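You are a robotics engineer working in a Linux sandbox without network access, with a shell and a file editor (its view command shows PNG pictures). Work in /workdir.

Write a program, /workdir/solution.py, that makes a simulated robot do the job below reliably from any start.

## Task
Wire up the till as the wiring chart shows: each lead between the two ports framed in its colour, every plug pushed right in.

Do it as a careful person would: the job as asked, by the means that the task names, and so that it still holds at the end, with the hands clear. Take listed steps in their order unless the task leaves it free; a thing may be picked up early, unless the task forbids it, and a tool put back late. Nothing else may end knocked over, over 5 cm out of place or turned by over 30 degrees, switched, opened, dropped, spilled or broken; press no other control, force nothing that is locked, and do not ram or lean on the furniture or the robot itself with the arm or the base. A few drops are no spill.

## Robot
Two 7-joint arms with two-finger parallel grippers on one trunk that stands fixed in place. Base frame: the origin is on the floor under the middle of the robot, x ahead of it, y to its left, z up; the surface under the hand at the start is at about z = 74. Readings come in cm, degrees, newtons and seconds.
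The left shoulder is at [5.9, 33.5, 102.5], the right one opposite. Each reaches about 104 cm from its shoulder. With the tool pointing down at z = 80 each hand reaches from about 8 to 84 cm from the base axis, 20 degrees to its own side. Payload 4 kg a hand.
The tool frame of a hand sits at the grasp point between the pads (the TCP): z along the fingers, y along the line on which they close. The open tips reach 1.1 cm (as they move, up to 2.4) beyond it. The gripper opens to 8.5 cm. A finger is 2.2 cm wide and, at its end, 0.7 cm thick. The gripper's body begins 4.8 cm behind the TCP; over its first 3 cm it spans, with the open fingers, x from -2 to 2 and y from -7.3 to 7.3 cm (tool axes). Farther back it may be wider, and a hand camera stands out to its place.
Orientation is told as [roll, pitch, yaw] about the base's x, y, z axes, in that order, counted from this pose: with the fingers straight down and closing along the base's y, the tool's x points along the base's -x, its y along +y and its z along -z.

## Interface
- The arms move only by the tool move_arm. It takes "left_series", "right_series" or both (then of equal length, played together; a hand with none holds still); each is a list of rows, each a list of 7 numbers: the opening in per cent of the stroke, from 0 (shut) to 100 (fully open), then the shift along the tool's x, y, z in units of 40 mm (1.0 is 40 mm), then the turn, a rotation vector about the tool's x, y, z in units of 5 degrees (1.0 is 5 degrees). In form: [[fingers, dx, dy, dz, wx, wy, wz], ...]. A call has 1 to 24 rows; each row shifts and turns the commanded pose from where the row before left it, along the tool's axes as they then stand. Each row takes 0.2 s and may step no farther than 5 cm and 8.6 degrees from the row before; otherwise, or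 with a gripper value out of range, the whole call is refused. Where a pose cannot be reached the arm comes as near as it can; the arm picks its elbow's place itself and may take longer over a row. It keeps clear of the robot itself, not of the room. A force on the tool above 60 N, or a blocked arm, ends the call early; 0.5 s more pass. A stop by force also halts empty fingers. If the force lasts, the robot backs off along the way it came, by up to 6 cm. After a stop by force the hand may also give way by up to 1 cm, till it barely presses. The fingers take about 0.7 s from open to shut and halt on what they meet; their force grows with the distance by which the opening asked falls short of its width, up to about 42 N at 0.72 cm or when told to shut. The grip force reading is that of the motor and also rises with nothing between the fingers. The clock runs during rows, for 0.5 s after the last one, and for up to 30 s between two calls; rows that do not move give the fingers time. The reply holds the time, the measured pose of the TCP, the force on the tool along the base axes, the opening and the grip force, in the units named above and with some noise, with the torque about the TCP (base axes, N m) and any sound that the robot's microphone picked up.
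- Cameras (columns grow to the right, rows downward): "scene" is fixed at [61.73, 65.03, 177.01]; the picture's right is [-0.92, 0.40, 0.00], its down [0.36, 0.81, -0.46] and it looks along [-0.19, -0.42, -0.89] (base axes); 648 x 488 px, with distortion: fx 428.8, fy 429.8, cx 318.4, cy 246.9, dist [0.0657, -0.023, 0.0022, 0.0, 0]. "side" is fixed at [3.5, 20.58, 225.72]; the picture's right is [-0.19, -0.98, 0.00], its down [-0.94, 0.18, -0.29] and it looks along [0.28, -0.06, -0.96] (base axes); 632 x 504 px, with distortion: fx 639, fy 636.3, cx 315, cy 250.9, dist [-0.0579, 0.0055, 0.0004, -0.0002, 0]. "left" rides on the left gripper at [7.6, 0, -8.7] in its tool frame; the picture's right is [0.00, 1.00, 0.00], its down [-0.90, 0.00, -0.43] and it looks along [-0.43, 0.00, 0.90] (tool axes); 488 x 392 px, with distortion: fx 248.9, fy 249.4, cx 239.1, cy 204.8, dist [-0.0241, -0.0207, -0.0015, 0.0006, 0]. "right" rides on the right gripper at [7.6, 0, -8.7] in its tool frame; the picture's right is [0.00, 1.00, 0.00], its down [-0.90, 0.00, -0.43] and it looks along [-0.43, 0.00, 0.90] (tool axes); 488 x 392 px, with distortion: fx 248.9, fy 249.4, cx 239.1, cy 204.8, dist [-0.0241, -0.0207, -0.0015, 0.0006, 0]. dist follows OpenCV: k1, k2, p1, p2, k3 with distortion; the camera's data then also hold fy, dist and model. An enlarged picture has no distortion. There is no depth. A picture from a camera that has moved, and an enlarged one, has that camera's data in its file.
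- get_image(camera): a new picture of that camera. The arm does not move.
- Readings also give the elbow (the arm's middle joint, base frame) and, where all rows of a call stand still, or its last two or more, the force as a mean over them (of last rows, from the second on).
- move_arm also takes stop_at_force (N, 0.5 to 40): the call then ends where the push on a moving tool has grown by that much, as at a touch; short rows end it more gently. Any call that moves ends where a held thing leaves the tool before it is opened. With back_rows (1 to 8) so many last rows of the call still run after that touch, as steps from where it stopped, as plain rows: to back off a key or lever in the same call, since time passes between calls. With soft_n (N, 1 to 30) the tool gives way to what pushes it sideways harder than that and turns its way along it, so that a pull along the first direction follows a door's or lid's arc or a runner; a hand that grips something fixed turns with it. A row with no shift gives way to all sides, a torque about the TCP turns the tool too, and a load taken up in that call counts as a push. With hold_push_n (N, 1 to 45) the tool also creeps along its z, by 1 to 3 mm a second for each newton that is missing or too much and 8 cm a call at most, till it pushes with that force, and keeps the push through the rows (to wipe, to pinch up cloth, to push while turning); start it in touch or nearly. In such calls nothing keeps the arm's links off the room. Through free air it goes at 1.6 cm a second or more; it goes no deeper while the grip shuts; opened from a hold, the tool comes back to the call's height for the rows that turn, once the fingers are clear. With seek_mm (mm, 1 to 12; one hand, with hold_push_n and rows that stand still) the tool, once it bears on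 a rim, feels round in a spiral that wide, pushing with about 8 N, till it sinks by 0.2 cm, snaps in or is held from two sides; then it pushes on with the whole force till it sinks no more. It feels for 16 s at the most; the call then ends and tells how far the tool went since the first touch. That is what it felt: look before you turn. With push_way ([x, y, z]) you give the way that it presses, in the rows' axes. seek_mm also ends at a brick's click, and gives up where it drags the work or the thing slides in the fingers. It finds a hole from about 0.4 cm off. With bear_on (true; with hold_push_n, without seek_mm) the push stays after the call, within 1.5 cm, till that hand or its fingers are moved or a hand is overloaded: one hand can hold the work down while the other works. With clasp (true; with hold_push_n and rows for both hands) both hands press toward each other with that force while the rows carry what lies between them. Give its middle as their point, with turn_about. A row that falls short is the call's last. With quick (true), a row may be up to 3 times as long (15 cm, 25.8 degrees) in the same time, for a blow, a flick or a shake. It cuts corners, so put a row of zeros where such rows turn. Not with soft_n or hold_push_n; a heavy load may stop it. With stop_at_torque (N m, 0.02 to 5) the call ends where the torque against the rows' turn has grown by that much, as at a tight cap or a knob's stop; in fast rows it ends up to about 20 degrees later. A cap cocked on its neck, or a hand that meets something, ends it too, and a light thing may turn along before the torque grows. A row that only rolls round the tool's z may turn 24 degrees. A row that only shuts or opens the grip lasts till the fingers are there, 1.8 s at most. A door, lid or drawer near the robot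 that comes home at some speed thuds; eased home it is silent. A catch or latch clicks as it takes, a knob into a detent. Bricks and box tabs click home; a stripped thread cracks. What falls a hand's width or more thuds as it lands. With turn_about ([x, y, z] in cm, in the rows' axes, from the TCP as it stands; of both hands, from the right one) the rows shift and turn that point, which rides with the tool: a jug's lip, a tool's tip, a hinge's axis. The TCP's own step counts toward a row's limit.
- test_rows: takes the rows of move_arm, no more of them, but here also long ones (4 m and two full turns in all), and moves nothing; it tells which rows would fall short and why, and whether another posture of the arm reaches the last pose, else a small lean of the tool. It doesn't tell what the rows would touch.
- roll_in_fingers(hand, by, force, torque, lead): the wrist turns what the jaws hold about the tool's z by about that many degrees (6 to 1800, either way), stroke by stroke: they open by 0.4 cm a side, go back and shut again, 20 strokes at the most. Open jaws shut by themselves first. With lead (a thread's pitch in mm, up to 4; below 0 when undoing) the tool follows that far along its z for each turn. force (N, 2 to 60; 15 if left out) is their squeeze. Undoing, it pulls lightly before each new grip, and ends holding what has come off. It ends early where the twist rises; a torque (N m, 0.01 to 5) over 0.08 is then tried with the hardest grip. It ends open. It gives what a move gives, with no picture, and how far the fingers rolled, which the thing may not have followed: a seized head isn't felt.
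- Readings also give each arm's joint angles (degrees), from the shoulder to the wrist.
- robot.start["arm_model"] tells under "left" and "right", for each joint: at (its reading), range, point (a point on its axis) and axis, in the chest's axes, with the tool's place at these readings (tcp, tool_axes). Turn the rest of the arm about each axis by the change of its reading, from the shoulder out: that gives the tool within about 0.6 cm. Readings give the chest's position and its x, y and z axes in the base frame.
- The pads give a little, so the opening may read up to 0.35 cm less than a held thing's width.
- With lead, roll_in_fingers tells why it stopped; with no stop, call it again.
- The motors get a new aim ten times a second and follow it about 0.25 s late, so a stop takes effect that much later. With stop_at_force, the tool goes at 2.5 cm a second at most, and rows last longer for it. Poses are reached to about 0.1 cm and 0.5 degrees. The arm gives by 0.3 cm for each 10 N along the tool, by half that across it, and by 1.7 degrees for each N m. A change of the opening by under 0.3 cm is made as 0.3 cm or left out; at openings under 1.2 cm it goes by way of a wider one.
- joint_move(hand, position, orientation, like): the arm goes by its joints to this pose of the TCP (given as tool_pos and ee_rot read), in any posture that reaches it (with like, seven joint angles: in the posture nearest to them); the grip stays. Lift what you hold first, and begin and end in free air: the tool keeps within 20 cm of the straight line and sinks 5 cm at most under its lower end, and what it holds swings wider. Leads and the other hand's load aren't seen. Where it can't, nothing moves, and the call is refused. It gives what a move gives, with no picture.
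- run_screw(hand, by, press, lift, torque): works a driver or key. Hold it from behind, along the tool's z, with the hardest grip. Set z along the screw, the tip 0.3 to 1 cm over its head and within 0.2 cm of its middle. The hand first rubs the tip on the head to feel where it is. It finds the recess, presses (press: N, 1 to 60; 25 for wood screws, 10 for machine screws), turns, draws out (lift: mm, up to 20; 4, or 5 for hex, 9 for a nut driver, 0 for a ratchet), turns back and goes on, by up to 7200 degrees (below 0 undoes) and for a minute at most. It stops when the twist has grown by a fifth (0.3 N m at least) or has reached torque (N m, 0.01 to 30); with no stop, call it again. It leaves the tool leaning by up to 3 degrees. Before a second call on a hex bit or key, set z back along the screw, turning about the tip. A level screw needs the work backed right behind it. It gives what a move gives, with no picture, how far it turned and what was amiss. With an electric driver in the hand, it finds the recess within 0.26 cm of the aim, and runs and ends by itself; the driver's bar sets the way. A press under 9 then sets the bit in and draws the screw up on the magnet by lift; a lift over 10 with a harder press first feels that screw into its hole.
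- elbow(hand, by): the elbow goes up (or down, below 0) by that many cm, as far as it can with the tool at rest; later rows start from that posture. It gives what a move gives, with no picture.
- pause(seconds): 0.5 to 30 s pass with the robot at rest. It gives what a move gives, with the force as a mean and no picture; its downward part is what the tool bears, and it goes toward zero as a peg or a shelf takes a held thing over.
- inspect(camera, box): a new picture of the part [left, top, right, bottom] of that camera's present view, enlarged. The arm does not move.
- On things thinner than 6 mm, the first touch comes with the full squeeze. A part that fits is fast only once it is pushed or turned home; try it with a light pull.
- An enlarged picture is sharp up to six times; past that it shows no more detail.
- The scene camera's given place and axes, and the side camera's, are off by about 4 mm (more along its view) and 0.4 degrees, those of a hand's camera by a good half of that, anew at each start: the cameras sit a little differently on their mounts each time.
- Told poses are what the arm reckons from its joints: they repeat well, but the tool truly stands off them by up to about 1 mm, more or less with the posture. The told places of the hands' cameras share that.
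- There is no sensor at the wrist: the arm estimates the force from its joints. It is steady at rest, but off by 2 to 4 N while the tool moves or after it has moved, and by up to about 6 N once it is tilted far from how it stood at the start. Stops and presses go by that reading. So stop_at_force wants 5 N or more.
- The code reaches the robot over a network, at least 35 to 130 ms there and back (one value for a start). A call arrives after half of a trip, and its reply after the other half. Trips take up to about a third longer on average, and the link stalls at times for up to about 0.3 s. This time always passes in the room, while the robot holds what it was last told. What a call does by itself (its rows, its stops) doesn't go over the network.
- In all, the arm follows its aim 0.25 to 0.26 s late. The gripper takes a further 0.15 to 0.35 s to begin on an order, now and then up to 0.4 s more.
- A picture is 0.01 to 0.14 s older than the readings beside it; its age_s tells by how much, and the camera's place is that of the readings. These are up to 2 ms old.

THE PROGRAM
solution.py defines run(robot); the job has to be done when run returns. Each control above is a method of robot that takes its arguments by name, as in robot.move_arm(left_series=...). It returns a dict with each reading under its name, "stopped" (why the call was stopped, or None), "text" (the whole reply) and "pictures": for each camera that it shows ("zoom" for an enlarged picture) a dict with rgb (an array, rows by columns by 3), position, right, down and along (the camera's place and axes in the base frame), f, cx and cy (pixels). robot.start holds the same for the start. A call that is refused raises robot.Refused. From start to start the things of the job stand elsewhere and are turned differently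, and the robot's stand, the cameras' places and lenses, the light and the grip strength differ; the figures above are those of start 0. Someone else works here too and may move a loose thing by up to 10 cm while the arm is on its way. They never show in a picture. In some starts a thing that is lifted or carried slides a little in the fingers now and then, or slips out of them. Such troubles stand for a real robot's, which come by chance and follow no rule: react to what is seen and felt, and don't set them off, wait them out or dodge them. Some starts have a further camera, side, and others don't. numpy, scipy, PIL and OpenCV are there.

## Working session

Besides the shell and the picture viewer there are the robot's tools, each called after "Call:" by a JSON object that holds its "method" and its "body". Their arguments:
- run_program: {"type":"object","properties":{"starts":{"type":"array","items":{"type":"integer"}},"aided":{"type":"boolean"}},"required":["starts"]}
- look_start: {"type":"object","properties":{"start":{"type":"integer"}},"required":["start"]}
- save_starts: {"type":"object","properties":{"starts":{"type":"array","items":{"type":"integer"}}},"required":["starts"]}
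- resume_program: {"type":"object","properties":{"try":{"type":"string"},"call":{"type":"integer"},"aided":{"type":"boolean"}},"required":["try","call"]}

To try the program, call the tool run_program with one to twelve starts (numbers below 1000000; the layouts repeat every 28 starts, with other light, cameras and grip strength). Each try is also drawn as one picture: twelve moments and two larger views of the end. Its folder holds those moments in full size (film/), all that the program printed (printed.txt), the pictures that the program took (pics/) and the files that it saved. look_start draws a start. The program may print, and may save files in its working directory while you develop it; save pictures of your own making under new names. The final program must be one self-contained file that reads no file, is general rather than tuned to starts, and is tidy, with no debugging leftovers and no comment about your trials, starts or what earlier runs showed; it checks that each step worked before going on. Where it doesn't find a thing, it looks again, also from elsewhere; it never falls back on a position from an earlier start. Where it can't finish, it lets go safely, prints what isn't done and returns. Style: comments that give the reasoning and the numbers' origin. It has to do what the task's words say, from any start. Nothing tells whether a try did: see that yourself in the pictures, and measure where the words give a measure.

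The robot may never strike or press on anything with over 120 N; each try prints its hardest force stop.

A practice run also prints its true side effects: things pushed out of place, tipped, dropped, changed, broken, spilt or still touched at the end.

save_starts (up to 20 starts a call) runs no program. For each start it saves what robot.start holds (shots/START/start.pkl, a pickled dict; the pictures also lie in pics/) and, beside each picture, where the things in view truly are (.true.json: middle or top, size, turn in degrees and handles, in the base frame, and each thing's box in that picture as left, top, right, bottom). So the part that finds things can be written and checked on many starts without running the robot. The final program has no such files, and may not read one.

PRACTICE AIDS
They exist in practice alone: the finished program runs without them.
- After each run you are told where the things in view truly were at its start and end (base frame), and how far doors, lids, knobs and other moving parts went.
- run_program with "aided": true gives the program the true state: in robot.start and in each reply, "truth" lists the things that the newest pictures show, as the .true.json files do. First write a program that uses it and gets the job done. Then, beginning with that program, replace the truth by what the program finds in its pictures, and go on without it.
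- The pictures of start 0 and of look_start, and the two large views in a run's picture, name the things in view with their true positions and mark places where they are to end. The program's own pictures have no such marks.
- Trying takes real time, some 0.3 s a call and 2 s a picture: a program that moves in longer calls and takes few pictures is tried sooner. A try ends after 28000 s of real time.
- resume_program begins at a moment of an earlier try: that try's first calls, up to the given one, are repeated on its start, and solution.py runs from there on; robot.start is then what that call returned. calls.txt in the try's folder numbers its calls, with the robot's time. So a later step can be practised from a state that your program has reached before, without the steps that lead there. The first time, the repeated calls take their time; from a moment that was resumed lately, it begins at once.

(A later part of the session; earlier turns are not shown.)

```bash
cd /workdir && sed -n 1,360p src/d_job.py
```

```text
# ---------------------------------------------------------------- the job

STAND_OFF = 3.5  # from here the socket shows between the fingers, just over the plug's tip
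TRAVEL = 15.0    # height of the TCP over the table at which the fingers clear the devices' fronts
ROCKS = (3, 3, 0, 0, -3, -3, -3, -3, 0, 3, 3, 0)  # steps of pitch for a stiff plug: nose down, up and back
MOST_TRIES = 14  # for one port
MOST_ROUNDS = 60


def first_guess_of_faces(hands):
    """The x at which the light table gives way to the dark devices, straight before each camera."""
    edges = []
    for hand in hands:
        view = View(hand.lens)
        x, y = np.meshgrid(np.arange(40.0, 85.0, 0.5), view.origin[1] + np.arange(-8.0, 8.0))
        light = read(view.rgb[..., 0], view.project(np.stack([x, y, 0 * x + hand.table], -1)))
        dark = ndimage.maximum_filter1d(light, 5, axis=1) < 0.5 * hand.white[0]
        edges += [x[0, row.argmax()] - 1.0 for row in dark if row.any()]
    return float(np.median(edges)) if edges else 60.0


class Job:
    def __init__(self, robot):
        self.hands = [Hand(robot, 'right'), Hand(robot, 'left')]
        self.bench = Bench(first_guess_of_faces(self.hands))

    # ------------------------------------------------------------ getting about

    def hands_for(self, y):
        """Both hands, the one on this side first."""
        return self.hands if y < 0 else self.hands[::-1]

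    def make_room(self, hand, *ys):
        """Keep the other hand 28 cm off these places: each is 15 cm wide, and the forearms splay."""
        other = self.hands[1 - self.hands.index(hand)]
        y = max(ys, key=lambda y: y * other.side)
        if (other.tool.place[1] - y) * other.side < 28:
            self.travel(other, self.lookout(other, np.clip(y + other.side * 30, -58, 58)))

    def path_to(self, hand, target):
        """Up, across and down, so that the fingers pass over everything."""
        if np.linalg.norm((target.place - hand.aim.place)[:2]) < 2.0 and np.linalg.norm(hand.aim.turn_to(target)) < 20:
            return [target]
        high = hand.table + TRAVEL
        return [tool.at_height(high) for tool in (hand.aim, target) if tool.place[2] < high] + [target]

    def travel(self, hand, target):
        """Bring an empty hand to a pose in free air, by way of its home posture if need be."""
        if not hand.reaches(*self.path_to(hand, target)):
            self.go_home(hand)
        path = self.path_to(hand, target)
        if target.place[2] < hand.table + TRAVEL:
            hand.move(*path[:-1])
            hand.feel(target)
        else:
            hand.move(*path, rest=1)
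        # Summed rows drift by some 0.1 cm in 50 calls. Free of load, the tool is where it was told to be.
        hand.aim = hand.tool

    def go_home(self, hand):
        """The home pose is 30 cm over the table, higher than the till's screen."""
        home = Tool.at([45, hand.side * 24, hand.table + 32], 0, 0)
        if hand.tool.place[2] < home.place[2] - 6:
            try:
                hand.move(hand.aim.at_height(home.place[2] - 4))
            except Trouble:
                if hand.tool.place[2] < hand.table + 20:
                    raise
        if not hand.swing(home, HOME_JOINTS):
            hand.move(home)

    def lookout(self, hand, y, ahead=0.0):
        """A pose from which the camera looks down on the whole depth of table before the devices."""
        middle = self.bench.face - TABLE_DEPTH / 2 + 1
        camera = np.array([np.clip(middle + ahead, 34, 52), y, hand.table + 44])
        # The part of the picture that the fingers leave free is centred 8 degrees off the tool's z.
        tool = Tool.at(camera, 8.0 - np.degrees(np.arctan2(middle - camera[0], 44)), 0)
        return tool.shifted(-tool.axes @ hand.mount)

    # ------------------------------------------------------------ finding the ports

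    def check_camera(self, hand):
        """Measure where the camera really sits, with bare table behind the finger tips."""
        hand.open_to(STROKE * CHECK_OPENING / 100)
        for y, pitch in ((22, 15), (28, 20), (16, 25), (34, 10)):
            self.travel(hand, Tool.at([max(self.bench.face - 14, 38), hand.side * y, hand.table + 18], pitch, 0))
            view = hand.zoom(hand.tool.place + 1.3 * hand.tool.axes[:, 2], 3)
            error = camera_error(view, view.tool.pose(), hand.gap)
            note('camera', hand.name, error, view=view)
            if error is not None:
                hand.mount_error = error
                return

    def ports_near(self, hand, x, y, half_width, known):
        """The ports that show round (x, y) from 30 cm off, but for the `known` ones: colour and pose of each."""
        self.make_room(hand, y)
        self.travel(hand, Tool.at([max(x - 9.5, 41), y, hand.table + 20.5], -15, 0))
        view = hand.look()
        found, tried = [], 0
        for pose, _ in find_frames(view, hand.table, hand.white, (x - 9, x + 7), (y - half_width, y + half_width)):
            # The keys and the top edges of the devices line up behind the ports, and score less.
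            if any(abs(pose[1] - port.pose[1]) < 3.5 for port in known + found):
                continue
            view = hand.zoom(pose[:3], 5)
            pose, share = fit_port(view, pose, None, (1, 1, 0.5, 0, 0, 10), search=(0.9, 0.6))
            colour = frame_colour(view, pose, hand.white)
            note('port', colour, pose, share, view=view)
            if share > 0.75 and sum(port.colour == colour for port in known + found) < 2:
                found.append(Port(colour, pose, pose))
            tried += 1
            if tried == 8 or len(known + found) == 2 * len(KINDS):
                break
        return found

    def find_ports(self):
        """Look along the row of devices, and again from other places till all ten ports are known."""
        bench = self.bench
        for ahead, out in ((0, 24), (0, 10), (0, 38), (7, 24), (-7, 24), (7, 10), (-7, 10), (7, 38), (-7, 38)):
            for hand in self.hands:
                if len(bench.ports) < 2 * len(KINDS):
                    with suppress(Trouble):
                        bench.ports += self.ports_near(hand, bench.face + ahead, hand.side * out - 2, 26, bench.ports)
        bench.ports.sort(key=lambda port: port.pose[1])
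        if bench.ports:
            bench.face, _, height = np.median([port.pose[:3] for port in bench.ports], axis=0)
            bench.middle = (bench.ports[0].pose[1] + bench.ports[-1].pose[1]) / 2
            for hand in self.hands:
                hand.table = height - PORT_HEIGHT
        note('table', self.hands[0].table, 'face', bench.face, bench.middle)

    def find_again(self, port):
        """Look for a port whose device has moved: by its frame or, where a plug hides that, by the plug."""
        mate, port.lost = self.bench.mate(port), False
        for ahead, aside in ((0, 0), (0, 7), (0, -7), (-8, 0)):
            guess = port.pose + [ahead, aside, 0, 0, 0, 0]
            hand = self.hands_for(guess[1])[0]
            found = [other.pose for other in self.ports_near(hand, *guess[:2], 13, [mate]) if other.colour == port.colour]
            if not found:
                plugs = standing_plugs(hand.sight(backed(guess, 3)[:3], 1.5), port.colour, hand.white, guess, 12)
                found = [pose for pose in plugs if abs(pose[1] - mate.pose[1]) > 3.5]
            note('find again', port.colour, found)
            if found:
                self.bench.port_moved(port, level(found[0], port.pose[2]))
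                return
        port.tries += 4
        mate.tries += 4
        raise Trouble(f'a {port.colour} port is not to be found')

    def gauge_table(self, hand):
        """Take the table's height from a port seen as closely as when plugging in.

        A frame's size gives its distance to about 0.03 cm from there, and to 0.2 cm from afar.
        """
        ports = sorted(self.bench.ports, key=lambda port: abs(port.pose[1] - self.bench.middle - hand.side * 14))
        for port in ports[:3]:
            kind = KINDS[port.colour]
            self.make_room(hand, port.pose[1])
            self.travel(hand, grip_pose(backed(port.pose, STAND_OFF + 1, 1.5), kind))
            view = hand.zoom(port.pose[:3], 4)
            pose, share = fit_port(view, port.pose, kind, (1, 1, 1, 0, 0, 3))
            note('gauge', hand.name, pose, share, view=view)
            if share > 0.8:
                hand.table = pose[2] - PORT_HEIGHT
                return

    # ------------------------------------------------------------ finding the plugs

    def plugs_in(self, hand, sight, places, colour):
        """The loose plugs of one colour that a picture shows at these places."""
        places = places[places[:, 0] < self.bench.face_at(places[:, 1]) + 0.5]
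        # A seated plug seems to lie where the line of sight through it meets the table.
        origin = sight.view.origin
        for port in self.bench.ports:
            if port.seated and port.colour == colour:
                body = backed(port.pose, BODY / 2 + 0.3)[:3]
                seems = origin + (body - origin) * (origin[2] - hand.table - 0.6) / (origin[2] - body[2])
                places = places[np.linalg.norm(places - seems[:2], axis=1) > 2.6]
        return [Plug(colour, pose, score) for pose, score in find_plugs(sight, colour, hand.table, places)]

    def survey(self):
        """Find the loose plugs and trace their cords, looking from more places while some are missing."""
        bench = self.bench
        wanted = {colour: sum(port.colour == colour and not port.seated for port in bench.ports) for colour in KINDS}
        places = np.mgrid[bench.face - TABLE_DEPTH - 2:bench.face + 4:0.15,
                          bench.middle - 58:bench.middle + 62:0.15].reshape(2, -1).T
        sights, seen = [], []
        for out, ahead in ((24, 0), (42, 0), (10, -6), (28, 8)):
            for hand in self.hands:
                y = bench.middle + hand.side * out
                with suppress(Trouble):
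                    self.make_room(hand, y)
                    self.travel(hand, self.lookout(hand, y, ahead))
                    sights.append(hand.sight([bench.face - TABLE_DEPTH, y, hand.table], 1.5))
                    seen += [plug for colour in KINDS if wanted[colour]
                             for plug in self.plugs_in(hand, sights[-1], places, colour)]
            bench.plugs = []
            for plug in sorted(seen, key=lambda plug: -plug.score):
                if (sum(other.colour == plug.colour for other in bench.plugs) < wanted[plug.colour]
                        and not any(plug.same_as(other) for other in bench.plugs + bench.mirages)):
                    bench.plugs.append(plug)
            if len(bench.plugs) == sum(wanted.values()):
                break
        if not sights:
            raise Trouble('neither hand got to where it can see the table')
        bench.overview, table = Overview(sights), self.hands[0].table
        for plug in bench.plugs:
            plug.cord = trace_cord(bench.overview, plug.colour, plug.pose, table)
            plug.under = lying_over(bench.overview, plug.colour, plug.pose, plug.cord)
        for colour in KINDS:
            ends = [plug.pose for plug in bench.plugs if plug.colour == colour]
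            ends += [port.pose for port in bench.ports if port.colour == colour and port.seated]
            if len(ends) == 1 and wanted[colour]:
                bench.plugs += filter(None, [bench.far_end(colour, ends[0], table)])
        note_survey(bench)

    # ------------------------------------------------------------ taking a plug

    def carry_path(self, hand, plug, grip, goal):
        """The way of the tool from its grip on a lying plug to a goal.

        It begins backward, out from under what may hang over the tip. Then it goes high, so that
        half the cord hangs in the air instead of raking over the other leads.
        """
        out = grip.shifted(3.5 * UP - 2.5 * heading(plug[5]))
        if out.place[0] < 34 or not self.bench.has_room(out, 2.0):
            out = grip.shifted(3.5 * UP)
        return [out, out.at_height(hand.table + TRAVEL), goal.at_height(hand.table + TRAVEL), goal]

    def plan(self, plug, port):
        """A hand and a lean with which a plug is in reach, and whether its port is so too; or None."""
        kind = KINDS[plug.colour]
        for whole_way, hand in product((True, False), self.hands_for(plug.pose[1] + port.pose[1])):
            self.make_room(hand, plug.pose[1], port.pose[1])
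            for pitch in dict.fromkeys(pitch for pitch, _ in self.bench.grips(plug)):
                grip, ready, seat = (grip_pose(pose, kind, pitch)
                                     for pose in (plug.pose, backed(port.pose, STAND_OFF), backed(port.pose, -1)))
                onward = self.carry_path(hand, plug.pose, grip, ready) + [seat]
                if hand.reaches(*self.path_to(hand, grip.shifted(7 * UP)), grip, *(onward if whole_way else onward[:2])):
                    return hand, pitch, whole_way
        return None

    def way_in(self, sight, plug, pitch, allowed):
        """Where on its body to take a plug, and how far aside to come down as a wedge (None: no need); or None.

        Shut fingers get down past a cord that hangs over the plug, and sweep it aside as they open.
        `allowed` is the share of their room that other leads may take up.
        """
        kind, ways = KINDS[plug.colour], []
        for back in (back for lean, back in self.bench.grips(plug) if lean == pitch):
            crowd = close_crowding(sight, plug.colour, plug.pose, finger_room(back, kind.width), kind.width)
            if crowd < FREE:
                return back, None
            if crowd < allowed:
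                ways.append((100 * crowd, back, None))
            for aside in np.arange(-2.4, 2.5, 0.6):
                entry = grip_pose(plug.pose, kind, pitch, back).shifted(aside * heading(plug.pose[5] + 90) + UP)
                rest = close_crowding(sight, plug.colour, plug.pose, wedge_room(back, aside), kind.width)
                if rest < allowed and self.bench.has_room(entry, 0.0):
                    ways.append((100 * rest + 20 * crowd + 0.3 * abs(aside) + 0.3 * abs(back - GRIP_AT), back, aside))
        return min(ways, key=lambda way: way[0])[1:] if ways else None

    def close_look(self, hand, plug, pitch, allowed):
        """Hover over a plug and correct its pose. Returns the way in to it, or None."""
        kind = KINDS[plug.colour]
        hand.open_to(kind.width + SPARE)
        for _ in range(3):
            self.travel(hand, grip_pose(plug.pose, kind, pitch).shifted(7 * UP))
            sight = hand.sight(backed(plug.pose, BODY)[:3], 1.8)
            near = backed(plug.pose, BODY / 2)[:2] + np.mgrid[-3:3:0.1, -3:3:0.1].reshape(2, -1).T
            plugs = self.plugs_in(hand, sight, near, plug.colour)
            if not plugs:
                note('close: none', view=sight.view)
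                if sight.amount([plug.colour], placed(plug.pose, flat(np.linspace(-BODY, 0, 12), (0,)))).mean() > 0.25:
                    return None
                self.bench.mirages.append(plug)
                raise Trouble(f'the {plug.colour} plug is not where it was')
            pose, share = fit_plug(sight, plug.colour, plugs[0].pose, (1, 1, 0, 0, 0, 10))
            moved, turn = np.linalg.norm(pose[:2] - plug.pose[:2]), abs(wrapped(pose[5] - plug.pose[5]))
            note('close', plug.colour, pose, share, 'moved', moved, turn, [round(close_crowding(sight, plug.colour, pose, finger_room(back, kind.width), kind.width), 3) for back in GRIPS], view=sight.view)
            if turn > 60 or share < 0.35:
                return None
            plug.pose = pose
            if moved < 1.5 and turn < 15:
                return self.way_in(sight, plug, pitch, allowed)
        return None

    def see_held(self, hand, colour, pose):
        """A picture of the plug in the fingers and of what lies ahead of it, and the plug's pose in it."""
        sight = hand.sight(placed(pose, [-0.7, 0.0, 0.5]), 2.7)
        pose = carried(pose, hand.tool, sight.view.tool)
        pose = backed(pose, -front_edge(sight, colour, pose))
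        return sight, fit_plug(sight, colour, pose, (0.7, 0.5, 0, 0, 0, 0.3), (0.25, 0.1))[0]

    def close_on(self, hand, grip, colour, width):
        """Come down on a lead and shut the fingers; False, with them still open, if a second one is between them.

        Squeezed against a second lead, a plug can shoot out with a hard jolt.
        """
        hand.feel(grip.shifted(0.4 * UP))
        # The last 0.4 cm may be onto a cord, which gives way.
        hand.move(grip, step=0.5, rest=1)
        if in_the_jaws(hand.sight(grip.place + TIP_REACH * grip.axes[:, 2], 2.7), colour, hand.gap):
            return False
        if width > CORD:
            hand.open_to(width - 0.15)
        hand.open_to(0)
        return True

    def grasp(self, hand, colour, pose, pitch=PITCH, back=GRIP_AT, aside=None):
        """Take a plug from above, and note where it sits in the fingers."""
        kind = KINDS[colour]
        grip = grip_pose(pose, kind, pitch, back)
        if aside is not None:
            over = grip.shifted((kind.height + 0.15) * UP)
            entry = over.shifted(aside * heading(pose[5] + 90))
            hand.open_to(0)
            hand.feel(entry.at_height(hand.aim.place[2]), entry, over)
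            hand.open_to(kind.width + SPARE)
        if not self.close_on(hand, grip, colour, kind.width):
            raise Trouble(f'another lead lies between the fingers and the {colour} plug')
        # The pads square the plug up and centre it.
        closing = hand.tool.axes[:, 1]
        centred = np.r_[pose[:3] - ((pose[:3] - hand.tool.place) @ closing) * closing, 0, 0, yaw_of(closing) - 90]
        sight, seen = self.see_held(hand, colour, centred)
        note('grasp', colour, back, aside, 'gap', hand.gap, hand.force, 'off', (hand.tool.place - grip.place) @ turned(*pose[3:]), (seen - centred)[:3] @ turned(*centred[3:]), 'covered %.3f' % covered(sight, colour, seen, back), view=sight.view)
        if abs(hand.gap - kind.width) > 0.15 or covered(sight, colour, seen, back) > 0.2:
            raise Trouble(f'the fingers did not close on the {colour} plug alone')
        return Hold(colour, seen, sight.view.tool)

    def let_go(self, hand, width):
        """Take the load off the arm, open and rise straight up.

        Once the tips are over what lies on the table, they open wide enough for any plug to slip through.
        """
        hand.ease()
        hand.open_to(width + SPARE)
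        hand.move(hand.aim.shifted(1.5 * UP), step=1.5)
        if width < 1.0:
            hand.open_to(3.5)
        hand.move(hand.aim.shifted(4.5 * UP), step=1.5)

    def carry(self, hand, hold, path):
        """Take a held plug along a path; where its cord catches, put it back where it lay."""
        try:
            hand.feel(*path)
        except Trouble:
            if not hand.slipped:
                hand.feel(hold.tool.at_height(hand.aim.place[2]), hold.tool.shifted(0.5 * UP))
            raise

    # ------------------------------------------------------------ moving a plug to a better place

    def lay_down(self, hand, hold, plug, port):
        """Lay a held plug on clear table, from where it can be taken anew."""
        high = hand.table + TRAVEL - 3
        for spot in self.bench.spots(plug, port):
            # At the height and lean of the grasp the finger tips clear the table, however the plug has dipped.
            down = hold.tool_for(np.r_[spot[:2], hold.plug[2:5], spot[5]]).shifted(0.1 * UP)
```

```bash
cd /workdir && sed -n 361,710p src/d_job.py
```

```text
            path = [hand.aim.at_height(high), down.at_height(high), down.shifted(2 * UP)]
            self.make_room(hand, down.place[1])
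            if self.bench.has_room(down, 3.0) and hand.reaches(*path, down):
                note('lay down', spot)
                self.carry(hand, hold, path)
                hand.feel(down)
                return
        hand.feel(hand.aim.at_height(high), hold.tool.at_height(high), hold.tool.shifted(0.5 * UP))

    def drag_path(self, hand, pinch, goal, flip):
        """The grip on a cord and the way on from there, low enough for the plug to slide out under other cords.

        Upright, the whole of each finger tip gets down to the cord. Raised by 0.8 cm, the tips
        pass over the cords that lie on the table.
        """
        grip, end = (Tool.at(np.r_[pose[:2], hand.table + TIP_REACH + 0.03], 0, pose[5] + flip) for pose in (pinch, goal))
        under_way = Tool(0.6 * grip.place + 0.4 * end.place, end.axes)
        return [grip] + [tool.shifted(0.8 * UP) for tool in (grip, under_way, end)] + [end.shifted(0.3 * UP)]

    def plan_drag(self, pinch, goal):
        """A hand that can make this drag and its turn against the cord, which is round; or None."""
        flips = sorted((0, 180), key=lambda flip: abs(wrapped(pinch[5] + flip - 30)))
        for hand, flip in product(self.hands_for(pinch[1]), flips):
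            path = self.drag_path(hand, pinch, goal, flip)
            if all(self.bench.has_room(tool, CORD + SPARE) for tool in path):
                self.make_room(hand, pinch[1], goal[1])
                if hand.reaches(*self.path_to(hand, path[0].shifted(7 * UP)), *path):
                    return hand, flip
        return None

    def see_cord(self, hand, plug, pinch, hover, lenience):
        """The pose of a plug's cord near a pinch, if it lies low enough and with room for the fingers; else None.

        From 5 cm aside and 18 cm up, a cord seems to lie 0.3 cm off for each cm of its height. Taken
        in the air near its plug, it may leave that hanging on the fingers; farther off it only has
        to be within the pads. `lenience` widens the limits.
        """
        self.travel(hand, hover)
        sight = hand.sight(pinch[:3], 1.8)
        found = find_cord(sight, plug.colour, pinch)
        note('pinch', hand.name, pinch, found, found is not None and close_crowding(sight, plug.colour, found, finger_room(0, CORD), CORD), view=sight.view)
        if found is None or close_crowding(sight, plug.colour, found, finger_room(0, CORD), CORD) > CROWDED * lenience ** 2:
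            return None
        highest = max(1.2 * lenience, 2.6 * (np.linalg.norm(pinch[:2] - plug.pose[:2]) > 20))
        for aside in (heading(found[5] + 90), heading(found[5] - 90)):
            second = hover.shifted(5 * aside)
            if self.bench.has_room(second, CORD + SPARE) and hand.reaches(second):
                hand.move(second, rest=1)
                again = find_cord(hand.sight(found[:3], 1.8), plug.colour, found)
                note('parallax', again is not None and (found - again)[:3] @ aside)
                return found if again is not None and abs((again - found)[:3] @ aside) < 0.3 * highest else None
        return None

    def pull(self, hand, colour, grip, *onward):
        """Pinch a cord and take it along a path; False if the fingers didn't get it alone."""
        self.travel(hand, grip.shifted(7 * UP))
        try:
            # The pads give, so a cord reads about 0.3 cm.
            held = self.close_on(hand, grip, colour, CORD) and 0.1 < hand.gap < 0.5
            note('pinched', hand.gap, hand.force, 'goal', np.r_[onward[-1].place, 0, 0, yaw_of(-onward[-1].axes[:, 0])])
            if held:
                hand.feel(*onward)
            return held
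        finally:
            self.let_go(hand, CORD)

    def drag(self, plug, port):
        """Draw a plug out into the open by its cord; False if that can be taken nowhere."""
        note('== drag', plug.colour, plug.pose, 'hidden', plug.hidden, 'hooks', self.bench.hooks(plug, port), 'grips', len(self.bench.grips(plug)), 'first', port.drag_first)
        port.drag_first, unfit = False, []
        for pinch, goal in self.bench.drags(plug, port)[:45]:
            if any(np.linalg.norm(pinch[:2] - other[:2]) < 2.0 for other in unfit):
                continue
            plan = self.plan_drag(pinch, goal)
            if plan is None:
                continue
            hand, flip = plan
            hand.open_to(CORD + SPARE)
            hover, found = self.drag_path(hand, pinch, goal, flip)[0].shifted(7 * UP), None
            with suppress(Trouble):
                found = self.see_cord(hand, plug, pinch, hover, min(1 + 0.4 * port.baulked, 3.0))
            if found is not None and self.pull(hand, plug.colour, *self.drag_path(hand, found, goal, flip)):
                port.baulked = 0
                return True
            unfit.append(pinch)
        port.baulked += 1
        return False

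    # ------------------------------------------------------------ plugging in

    def line_up(self, hand, hold, port):
        """From the stand-off, see how the plug now sits in the fingers and measure the port; False if it isn't there."""
        sight, seen = self.see_held(hand, hold.colour, hold.plug_at(hand.tool))
        expected = hold.plug_at(sight.view.tool)
        hold.plug = backed(hold.plug, (expected - seen)[:3] @ heading(expected[5]))
        # The measure scatters by about 1 degree, and a socket takes a plug that is 3 off.
        dip = held_dip(sight, hold.colour, seen)
        if abs(dip) > 3.5:
            hold.plug = dipped(hold.plug, KINDS[hold.colour], dip)
        note('held', hand.gap, 'slid', (seen - expected)[:3] @ turned(*expected[3:]), truth_of(expected, hold.colour), view=sight.view)
        prior = level(port.pose, hand.table + PORT_HEIGHT)
        pose, share = fit_port(sight.view, prior, KINDS[hold.colour], (1, 1, 0, 0, 0, 3), part=0.55, search=(1.2, 0.7))
        note('gap port', pose - prior, share, view=sight.view)
        if share > 0.55:
            self.bench.port_moved(port, pose)
        return share > 0.55

    def push(self, hand, hold, port):
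        """Push the plug at the port in small steps; True if it snaps in.

        The arm gives by 0.6 cm for each 10 N and counts as blocked near 40 N, so none of that may
        go into friction: the hand yields to what presses it sideways, and rocks a stiff plug.
        """
        kind, axes = KINDS[hold.colour], turned(*port.pose[3:])
        way, rest, height = axes[:, 0], hand.force, hand.tool.place[2]
        target, yielded, swivel = hand.aim.shifted(0.6 * way), np.zeros(3), 0.0
        rocks, depth, buckled = list(ROCKS), -kind.tip, False
        log = []
        with suppress(Trouble):
            while True:
                hand.move(target, step=0.2, loaded=True)
                load, lag = hand.force - rest, (hand.aim.place - hand.tool.place) @ way
                force, (depth, aside, _) = -load @ way, (hold.plug_at(hand.tool)[:3] - port.pose[:3]) @ axes
                log.append('%.2f/%.0f,%.0f,%.0f(%.2f %.2f %.0f)' % (depth, force, load[1], load[2], *((hold.plug_at(hand.tool)[:3] - port.pose[:3]) @ turned(*port.pose[3:]))[1:], hold.plug_at(hand.tool)[4]))
                # A tip in its socket keeps the hand at its height. One that has missed stands on the face,
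                # or the plug folds over in the fingers.
                buckled = len(rocks) == len(ROCKS) and abs(hand.tool.place[2] - height) > 0.35
                missed = force > 14 and depth < -0.65 * kind.tip - 0.1
                # A loose device slides back to its rail first.
                if 'snap' in hand.heard or buckled or missed or not rocks or depth > 6.0:
                    break
                sideways = (load + force * way) * (force > 10)
                step = np.clip(yielded + 0.03 * (sideways - np.clip(sideways, -3, 3)), -0.5, 0.5) - yielded
                yielded += step
                # There it turns square about a rear corner, which takes the port 0.12 cm aside for each degree.
                turn = np.clip(-8.5 * (aside - np.clip(aside, -0.12, 0.12)), -10, 10) - swivel
                swivel += turn
                rock = rocks.pop(0) if force > 27 or lag > 2.3 else 0
                target = hand.aim.shifted(step + 0.3 * way * (force < 35 and lag < 2.3))
                target = hold.tool_for(hold.plug_at(target) + [0, 0, 0, 0, rock, turn])
        note('push', ' '.join(log), hand.heard, yielded, 'swivel', swivel, hand.gap, 'BUCKLED' * int(buckled))
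        if hand.slipped:
            raise Trouble(f'the {hold.colour} plug slipped out of the fingers')
        snapped = 'snap' in hand.heard
        # The face is now at the plug's front, or else at its catch or at the end of its tip.
        gap = -0.1 if snapped or buckled else 0.7
        if depth + gap > 0.15:
            self.bench.port_moved(port, backed(level(hold.plug_at(hand.tool), port.pose[2]), -gap))
        hand.ease()
        return snapped

    def plug_in(self, hand, hold, port):
        """From the stand-off, push a held plug into its port; if it won't go, a little higher and then lower."""
        kind = KINDS[hold.colour]
        port.lost = not self.line_up(hand, hold, port)
        for lift in (0.0, 0.1, -0.1):
            start, seat = (hold.tool_for(backed(port.pose, out, lift)) for out in (kind.tip + 0.3, -1.0))
            # The hand makes up for a dip as far as it can. More than upright, its body would meet the screens.
            lean = np.degrees(np.arcsin(start.axes[:, 2] @ heading(port.pose[5])))
            if port.lost or not 2 < lean < 32 or not hand.reaches(start, seat):
                return
            port.seated = True
            hand.move(start, step=0.8, rest=1)
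            hand.settle(start, 0.04)
            if self.push(hand, hold, port):
                return
            # Where the hand is held back, or the port isn't to be seen then, its device has come along on the plug.
            port.lost = True
            hand.feel(hand.aim.shifted(-1.5 * heading(port.pose[5])), hold.tool_for(backed(port.pose, STAND_OFF)))
            port.seated = port.lost = not self.line_up(hand, hold, port)

    def connect(self, plug, port):
        """Seat a plug, or else lay it down in a better place; False if it can't be taken as it lies."""
        plan = None if plug.hidden else self.plan(plug, port)
        note('==', plug.colour, plan and (plan[0].name, *plan[1:]), plug.pose, port.pose)
        if plan is None:
            return False
        hand, pitch, whole_way = plan
        # Each drag has its risk too, so the more have been made, the less room will do.
        way_in = self.close_look(hand, plug, pitch, FREE * np.clip(2 * port.tries - 2, 1, 6))
        if way_in is None:
            return False
        try:
            try:
                hold = self.grasp(hand, plug.colour, plug.pose, pitch, *way_in)
                path = self.carry_path(hand, hold.plug, hand.aim, hold.tool_for(backed(port.pose, STAND_OFF)))
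                self.carry(hand, hold, path if whole_way else path[:1])
            except Trouble:
                port.drag_first = not hand.slipped
                raise
            if whole_way:
                self.plug_in(hand, hold, port)
            if not port.seated:
                self.lay_down(hand, hold, plug, port)
        finally:
            self.let_go(hand, KINDS[plug.colour].width)
        if port.seated:
            self.check(port, hand)
        return True

    # ------------------------------------------------------------ checking

    def plug_in_port(self, hand, port):
        """The pose of the plug that stands in a port, or None."""
        kind = KINDS[port.colour]
        for _ in range(4):
            self.make_room(hand, port.pose[1])
            try:
                self.travel(hand, grip_pose(port.pose, kind).shifted(6 * UP))
            except Trouble:
                # The device may have been pulled forward, into the fingers' way.
                self.find_again(port)
                continue
            sight = hand.sight(backed(port.pose, 1.0)[:3], 3)
            prior = level(port.pose, hand.table + PORT_HEIGHT)
            # A plug is easier to find than the frame that it half hides, so the frame is sought from it.
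            plugs = [fit_plug(sight, port.colour, pose, (1, 1, 0, 0, 0, 10))[0]
                     for pose in standing_plugs(sight, port.colour, hand.white, prior, 3)]
            frames = [fit_port(sight.view, pose, None, (1, 1, 0, 0, 0, 5), search=(1.4, 0.9)) for pose in plugs + [prior]]
            pose, share = max(frames, key=lambda found: found[1])
            note('seat port', len(plugs), pose - prior, share, view=sight.view)
            if share < 0.55:
                self.find_again(port)
                continue
            self.bench.port_moved(port, pose)
            if np.linalg.norm(pose[:2] - prior[:2]) < 1.5 and abs(pose[5] - prior[5]) < 12:
                # A round plug can roll in its socket.
                fits = [fit_plug(sight, port.colour, backed(pose + [0, 0, 0, roll, 0, 0], out), (1, 0.2, 0, 0, 0, 3))
                        for out in (0.0, 0.7) for roll in ((0, 15, -15, 30, -30, 45) if kind.round else (0,))]
                plug, share = max(fits, key=lambda found: found[1])
                note('seat plug', plug - pose, share, view=sight.view)
                near = np.linalg.norm(plug[:2] - pose[:2]) < kind.tip + 0.2
                return level(plug, plug[2]) if share > 0.5 and near else None
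        port.tries += 4
        raise Trouble(f'the {port.colour} port does not show clearly')

    def check(self, port, hand=None):
        """See that a port's plug is right in and its device in its place, and set that right by the plug."""
        hand, kind = hand or self.hands_for(port.pose[1])[0], KINDS[port.colour]
        port.confirmed = False
        hand.open_to(kind.width + SPARE)
        for mend in (True, True, False):
            plug = self.plug_in_port(hand, port)
            port.seated = plug is not None
            # The catch takes about 0.5 cm short of home, and the picture is good to 0.15 cm.
            short = port.seated and (port.pose - plug)[:3] @ heading(port.pose[5]) > 0.25
            # Sliding back to the rail makes up to 3 cm.
            astray = np.linalg.norm(port.pose[:2] - port.first[:2]) > 4.0 or abs(port.pose[5] - port.first[5]) > 20
            port.confirmed = port.seated and not short
            if not (mend and port.seated and (short or astray)):
                return
            note('== mend', port.colour, short, astray)
            try:
                hold = self.grasp(hand, port.colour, plug)
                if short:
                    self.push(hand, hold, port)
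                else:
                    with suppress(Trouble):
                        hand.move(hold.tool_for(level(port.first, plug[2])), step=0.5, loaded=True, stop_at_force=20.0)
                    self.bench.port_moved(port, level(hold.plug_at(hand.tool), port.pose[2]))
            finally:
                self.let_go(hand, kind.width)

    # ------------------------------------------------------------ the whole job

    def step(self):
        """Look at the table and deal with one plug; False if there is none to deal with."""
        bench = self.bench
        hopeful = [port for port in bench.ports if port.tries < MOST_TRIES]
        for port in hopeful:
            if port.lost:
                self.find_again(port)
        self.survey()
        # A seated plug that has moved with its device must not pass for a loose one.
        doubtful = [port for port in hopeful if bench.doubtful(port)]
        for port in doubtful:
            note('== doubtful', port.colour, port.pose, port.seated)
            self.check(port)
        if doubtful:
            self.survey()
        pairs = [(plug, port) for plug, port in bench.pairs() if port in hopeful]
        if not pairs:
            return False
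        note('costs', ' '.join('%s%.0f:%.1f%s' % (p.colour[0], p.pose[1], bench.cost(p, q), ''.join(c[0] for c in p.under)) for p, q in pairs))
        plug, port = min(pairs, key=lambda pair: bench.cost(*pair))
        port.tries += 1
        if FORCE_DRAG and port.tries == 1: port.drag_first = True
        actions = (self.drag, self.connect) if bench.awkward(plug, port) else (self.connect, self.drag)
        if not any(action(plug, port) for action in actions):
            # A plug that hangs in the air or in a knot may still come down by a pull from farther along.
            end = bench.far_end(plug.colour, bench.other_end(plug, port), self.hands[0].table)
            if end and not plug.hidden:
                self.drag(end, port)
        return True

    def prepare(self):
        """Get the cameras' errors, the ports and the table's height; each has a usable default."""
        for action in (self.go_home, self.check_camera):
            for hand in self.hands:
                with suppress(Trouble):
                    action(hand)
        self.find_ports()
        for hand in self.hands:
            with suppress(Trouble):
                self.gauge_table(hand)

    def wire(self):
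        """Seat plug after plug and then look at them all once more, till three rounds have got nowhere."""
        ports, idle = self.bench.ports, 0
        for _ in range(MOST_ROUNDS):
            save_state(self)
            if all(port.seated for port in ports):
                for port in ports:
                    with suppress(Trouble):
                        self.check(port)
                if all(port.confirmed for port in ports):
                    return
                idle += 1
            else:
                try:
                    idle += not self.step()
                except Trouble as trouble:
                    note('TROUBLE', trouble)
            if idle == 3:
                return

    def withdraw(self):
        for hand in self.hands:
            with suppress(Trouble):
                self.travel(hand, self.lookout(hand, self.bench.middle + hand.side * 24))

    def undone(self):
        """What isn't done, in words."""
        ports = self.bench.ports
        return ([f'a {colour} port was not found' for colour in KINDS if sum(port.colour == colour for port in ports) < 2]
                + [f'no plug was seen right in at the {port.colour} port at y = {port.pose[1]:.0f}'
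                   for port in ports if not port.confirmed])


def run(robot):
    job = Job(robot)
    job.prepare()
    job.wire()
    job.withdraw()
    undone = job.undone()
    print('Not done: ' + '; '.join(undone) + '.' if undone else 'All ten plugs were seen to be right in.')
```

```bash
cd /workdir && cat src/b_hand.py; cat src/z_dev.py; cat build.sh exp.sh
```

```text
# ---------------------------------------------------------------- the hands

FINGERS_DOWN = np.diag([-1.0, 1.0, -1.0])
STROKE = 8.55  # cm at an opening of 100 per cent
# Elbow up, wrist clear of its limits: the posture in which the whole table top is in reach.
HOME_JOINTS = [-10, 20, -10, 80, 5, 85, 150]


class Trouble(Exception):
    """A step didn't work; the caller looks again and tries anew."""


@dataclass
class Tool:
    """A pose of the TCP."""
    place: np.ndarray
    axes: np.ndarray

    @classmethod
    def at(cls, place, pitch, yaw):
        """Fingers down, leaning forward by -pitch, the hand's front facing along yaw."""
        return cls(np.array(place, float), turned(0, pitch, yaw) @ FINGERS_DOWN)

    def shifted(self, by):
        return Tool(self.place + by, self.axes)

    def at_height(self, z):
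        return self.shifted((z - self.place[2]) * UP)

    def pose(self):
        return np.r_[self.place, Rotation.from_matrix(self.axes).as_euler('xyz', degrees=True)]

    def turn_to(self, other):
        """Rotation vector in degrees, in this tool's axes."""
        return Rotation.from_matrix(self.axes.T @ other.axes).as_rotvec(degrees=True)

    def row_to(self, other, opening):
        shift = (other.place - self.place) @ self.axes
        return [float(v) for v in (opening, *(shift / 4.0), *(self.turn_to(other) / 5.0))]


def hand_outline(gap):
    """Points on the hand's outer edges in the tool's axes, measured in one hand's picture of the other."""
    y = gap / 2
    profile = np.array([[1.1, y + 0.7, 2.4], [1.1, y + 1.3, 1.8], [1.3, y + 1.3, -1.4], [1.4, y + 2.9, -2.0],
                        [1.9, 6.7, -6.8], [3.6, 3.7, -10.0], [3.6, 3.7, -20.0]])
    edge = np.concatenate([np.linspace(a, b, 5) for a, b in zip(profile, profile[1:])])
    fittings = np.array([[-5.2, 1.8, -8.2], [-5.2, 1.8, -11.7], [8.8, 1.5, -8.2], [9.8, 1.5, -10.2]])
    half = np.r_[edge, edge * [-1, 1, 1], fittings]
    return np.r_[half, half * [1, -1, 1]]


class Hand:
    """One arm with its gripper and camera."""

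    def __init__(self, robot, name):
        self.robot, self.name = robot, name
        self.side = 1 if name == 'left' else -1
        self.opening = 100.0
        self.take(robot.start)
        # Rows add to the commanded pose, which under load isn't the measured one, so it is kept here.
        self.aim = self.tool
        self.lens = robot.start['pictures'][name]
        first = View(self.lens)
        self.mount = (first.origin - self.tool.place) @ self.tool.axes
        self.mount_axes = first.axes @ self.tool.axes
        self.mount_error = np.zeros(3)
        # The statement's figure, till the ports have given the height as this camera sees it.
        self.table = 74.0
        self.white = table_colour(first, self.table)

    def take(self, reply):
        self.tool = Tool(np.array(reply[self.name + '_tool_pos'], float),
                         turned(*reply[self.name + '_ee_rot']) @ FINGERS_DOWN)
        self.force = np.array(reply[self.name + '_force'], float)
        self.gap = reply[self.name + '_finger_gap']
        self.heard = ' '.join(line for line in reply['text'].splitlines() if line.startswith('heard'))
        self.stopped = reply['stopped']
        self.slipped = 'left the tool' in str(self.stopped)

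    def send(self, rows, **options):
        self.take(self.robot.move_arm(**{self.name + '_series': rows}, **options))

    def move(self, *targets, step=4.0, rest=0, loaded=False, **options):
        """Go through the targets in straight lines, `step` cm to a row, and `rest` rows more.

        Raises Trouble where the arm is stopped or, unless it is `loaded`, falls short.
        """
        rows, here = [], self.aim
        for target in targets:
            start, turn = here, here.turn_to(target)
            count = int(np.ceil(max(np.linalg.norm(target.place - start.place) / step,
                                    np.linalg.norm(turn) / min(8.0, 3.0 * step), 1e-3)))
            for share in np.arange(1, count + 1) / count:
                there = Tool(start.place + share * (target.place - start.place),
                             start.axes @ Rotation.from_rotvec(share * turn, degrees=True).as_matrix())
                rows.append(here.row_to(there, self.opening))
                here = there
        rows += [here.row_to(here, self.opening)] * rest
        for first in range(0, len(rows), 24):
            self.send(rows[first:first + 24], **options)
            if self.stopped:
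                self.aim = self.tool
                raise Trouble(f'the {self.name} arm stopped: {self.stopped}')
        self.aim = here
        if not loaded and (np.linalg.norm(self.tool.place - here.place) > 1.0
                           or np.linalg.norm(self.tool.turn_to(here)) > 3.0):
            self.aim = self.tool
            raise Trouble(f'the {self.name} arm fell short')

    def feel(self, *targets):
        """Move, but stop where something resists.

        The reading jumps by up to 4 N as the arm moves, so a stop at 6 N counts only if the
        next one follows within 3 cm.
        """
        for target in targets:
            stops = []
            while True:
                try:
                    self.move(target, step=2.0, stop_at_force=6.0)
                    break
                except Trouble:
                    if self.slipped or not self.stopped or any(
                            np.linalg.norm(self.tool.place - stop) < 3.0 for stop in stops):
                        raise
                    stops.append(self.tool.place)

    def ease(self):
        """Take the load off the arm."""
        with suppress(Trouble):
            self.move(self.tool, step=0.5, rest=1, loaded=True)

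    def settle(self, target, within):
        """Make up for the joints' friction, which leaves the tool up to 0.1 cm off its aim."""
        for _ in range(4):
            miss, turn = target.place - self.tool.place, self.tool.turn_to(target)
            if np.linalg.norm(miss) < within and np.linalg.norm(turn) < 0.5:
                break
            axes = self.aim.axes @ Rotation.from_rotvec(0.7 * turn, degrees=True).as_matrix()
            self.move(Tool(self.aim.place + 0.7 * miss, axes), rest=1)

    def open_to(self, gap):
        self.opening = float(np.clip(100 * gap / STROKE, 0, 100))
        self.send([self.aim.row_to(self.aim, self.opening)])

    def reaches(self, *targets):
        """Whether straight moves through the targets, from where the tool is, stay in reach."""
        poses = (self.aim,) + targets
        rows = [a.row_to(b, self.opening) for a, b in zip(poses, poses[1:])]
        try:
            return 'fall short' not in self.robot.test_rows(**{self.name + '_series': rows})['text']
        except self.robot.Refused:
            return False

    def swing(self, target, like):
        """Go by the joints, into the posture nearest to `like`; False if the robot won't."""
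        angles = Rotation.from_matrix(target.axes @ FINGERS_DOWN).as_euler('xyz', degrees=True)
        try:
            self.take(self.robot.joint_move(hand=self.name, position=target.place.tolist(),
                                            orientation=angles.tolist(), like=list(like)))
        except self.robot.Refused:
            return False
        self.aim = self.tool
        return not self.stopped

    def view(self, picture):
        """A View of this hand's picture, which also tells where the tool stood."""
        told = View(picture)
        axes = Rotation.from_matrix(told.axes.T @ self.mount_axes).as_matrix()
        view = View(picture, axes @ self.mount_error)
        view.tool = Tool(told.origin - axes @ self.mount, axes)
        return view

    def look(self):
        return self.view(self.robot.get_image(camera=self.name)['pictures'][self.name])

    def pixel_of(self, point):
        right, down, along = self.mount_axes @ self.tool.axes.T
        origin = self.tool.place + self.tool.axes @ (self.mount + self.mount_error)
        return View(dict(self.lens, position=origin, right=right, down=down, along=along)).project(point)

    def zoom(self, point, times):
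        """An enlarged picture round a point, or as nearly so as the camera's view allows."""
        size = np.array(self.lens['rgb'].shape[1::-1])
        half = size / (2 * times)
        middle = np.clip(self.pixel_of(point), half, size - half)
        box = [int(v) for v in (*(middle - half), *(middle + half))]
        return self.view(self.robot.inspect(camera=self.name, box=box)['pictures']['zoom'])

    def sight(self, point, times):
        return Sight(self.zoom(point, times), self.white)


# ---- development only
_log = open('log.txt', 'w'); _n = [0]; _calls = [0]
np.set_printoptions(precision=2, suppress=True, linewidth=200)
_fit = fit
def fit(view, pose, slack, outline, locate, reaches):
    last = []
    def spy(p):
        last[:] = outline(p); return last
    pose, seen = _fit(view, pose, slack, spy, locate, reaches)
    P = placed(pose, last[0])
    view.dbg = view.project(P) + last[1] * (last[2] * view.scale(P))[:, None], seen
    return pose, seen
def note(*a, view=None):
    tag = ''
    if view is not None:
        _n[0] += 1; tag = ' #%d' % _n[0]
        im = np.clip(view.rgb, 0, 255).astype(np.uint8).copy()
        for p, ok in zip(*getattr(view, 'dbg', ((), ()))):
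            cv2.circle(im, (int(round(p[0])), int(round(p[1]))), 1, (0, 255, 255) if ok else (255, 0, 255), -1)
        cv2.imwrite('n%03d.jpg' % _n[0], im[..., ::-1])
    print('[%d]' % _calls[0], *['%.2f' % x if isinstance(x, (float, np.floating)) else x for x in a], tag, file=_log, flush=True)
_run = run
class _Spy:
    def __init__(s, r): s._r = r
    def __getattr__(s, k):
        v = getattr(s._r, k)
        if k in ('start', 'Refused'): return v
        def f(**kw):
            _calls[0] += 1
            r = v(**kw)
            t = r.get('text', '')
            if r.get('truth'): _truth[0] = r['truth']
            if 'heard' in t or r.get('stopped'): note('   ~', k, r.get('stopped'), [l for l in t.splitlines() if l.startswith('heard')])
            return r
        return f
def run(robot):
    try:
        _run(_Spy(robot))
        for c in ('right', 'left'): robot.get_image(camera=c)
    except Exception:
        import traceback; note(traceback.format_exc()); raise
FORCE_DRAG = False
MOST_ROUNDS = 36
RESUME = None
_truth = [None]
def truth_of(pose, colour):
    ts = [t for t in _truth[0] or [] if t['name'].startswith(colour + ' plug')]
    if not ts: return ''
    mid = backed(pose, (BODY + SLEEVE - KINDS[colour].tip) / 2)[:3]
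    t = min(ts, key=lambda t: np.linalg.norm(np.array(t['centre']) - mid))
    return 'truth %s tilt %s yaw %.1f' % ((np.array(t['centre']) - mid) @ turned(*pose[3:]), t.get('tilt'), wrapped(t['yaw'] + 90 - pose[5]))
def save_state(job):
    import pickle
    b = job.bench
    pickle.dump(dict(face=b.face, middle=b.middle, ports=[vars(p) for p in b.ports],
                     hands=[dict(mount_error=h.mount_error, table=h.table, white=h.white, opening=h.opening, mount=h.mount, mount_axes=h.mount_axes,
                                 lens={k: v for k, v in h.lens.items() if k != 'rgb'}) for h in job.hands]),
                open('state%04d.pkl' % _calls[0], 'wb'))
if RESUME:
    import pickle
    import base64; _state = pickle.loads(base64.b64decode(RESUME))
    def _init(self, robot):
        class R:
            def __getattr__(s, k): return getattr(robot, k)
        r = R()
        r.start = dict(robot.start, pictures={n: dict(h['lens'], rgb=np.full((392, 488, 3), 150, np.uint8)) for n, h in zip(('right', 'left'), _state['hands'])})
        globals()['table_colour'] = lambda *a: None
        self.hands = [Hand(r, 'right'), Hand(r, 'left')]
        for h, d in zip(self.hands, _state['hands']):
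            vars(h).update({k: v for k, v in d.items() if k != 'lens'})
        self.bench = Bench(_state['face']); self.bench.middle = _state['middle']
        self.bench.ports = [Port(**p) for p in _state['ports']]
    Job.__init__ = _init
    Job.prepare = lambda self: None
def note_survey(bench):
    ims = []
    for s in bench.overview.sights[:2]:
        im = np.clip(s.view.rgb, 0, 255).astype(np.uint8).copy()
        for p in bench.plugs:
            for q in s.view.project(p.cord)[::2]: cv2.circle(im, (int(round(q[0])), int(round(q[1]))), 0, (0, 0, 0), -1)
            cv2.circle(im, tuple(int(x) for x in s.view.project(p.pose[:3])), 3, (255, 0, 255), 1)
        ims.append(im[:350])
    class V: rgb = np.concatenate(ims, 1)
    note('survey', len(bench.overview.sights), ' '.join('%s(%.0f,%.0f,%.0f|%.1f|%.0f)' % (p.colour[0], *p.pose[[0, 1, 5]], p.score, len(p.cord) * .5)
                            for p in sorted(bench.plugs, key=lambda p: p.pose[1])), view=V)
cd /workdir; cat src/a_vision.py src/b_hand.py src/c_bench.py src/d_job.py src/z_dev.py > solution.py; python -m py_compile solution.py; wc -l solution.py
#!/bin/sh
# exp.sh STATE.pkl [experiment.py]: solution.py for resume_program
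python - "$1" <<'PY'
import sys,base64
s=''.join(open('src/'+f).read() for f in ('a_vision.py','b_hand.py','c_bench.py','d_job.py','z_dev.py'))
s=s.replace("RESUME = None","RESUME = %r"%base64.b64encode(open(sys.argv[1],'rb').read()))
open('solution.py','w').write(s)
PY
[ -n "$2" ] && cat "$2" >> solution.py
python -c "import solution"
```

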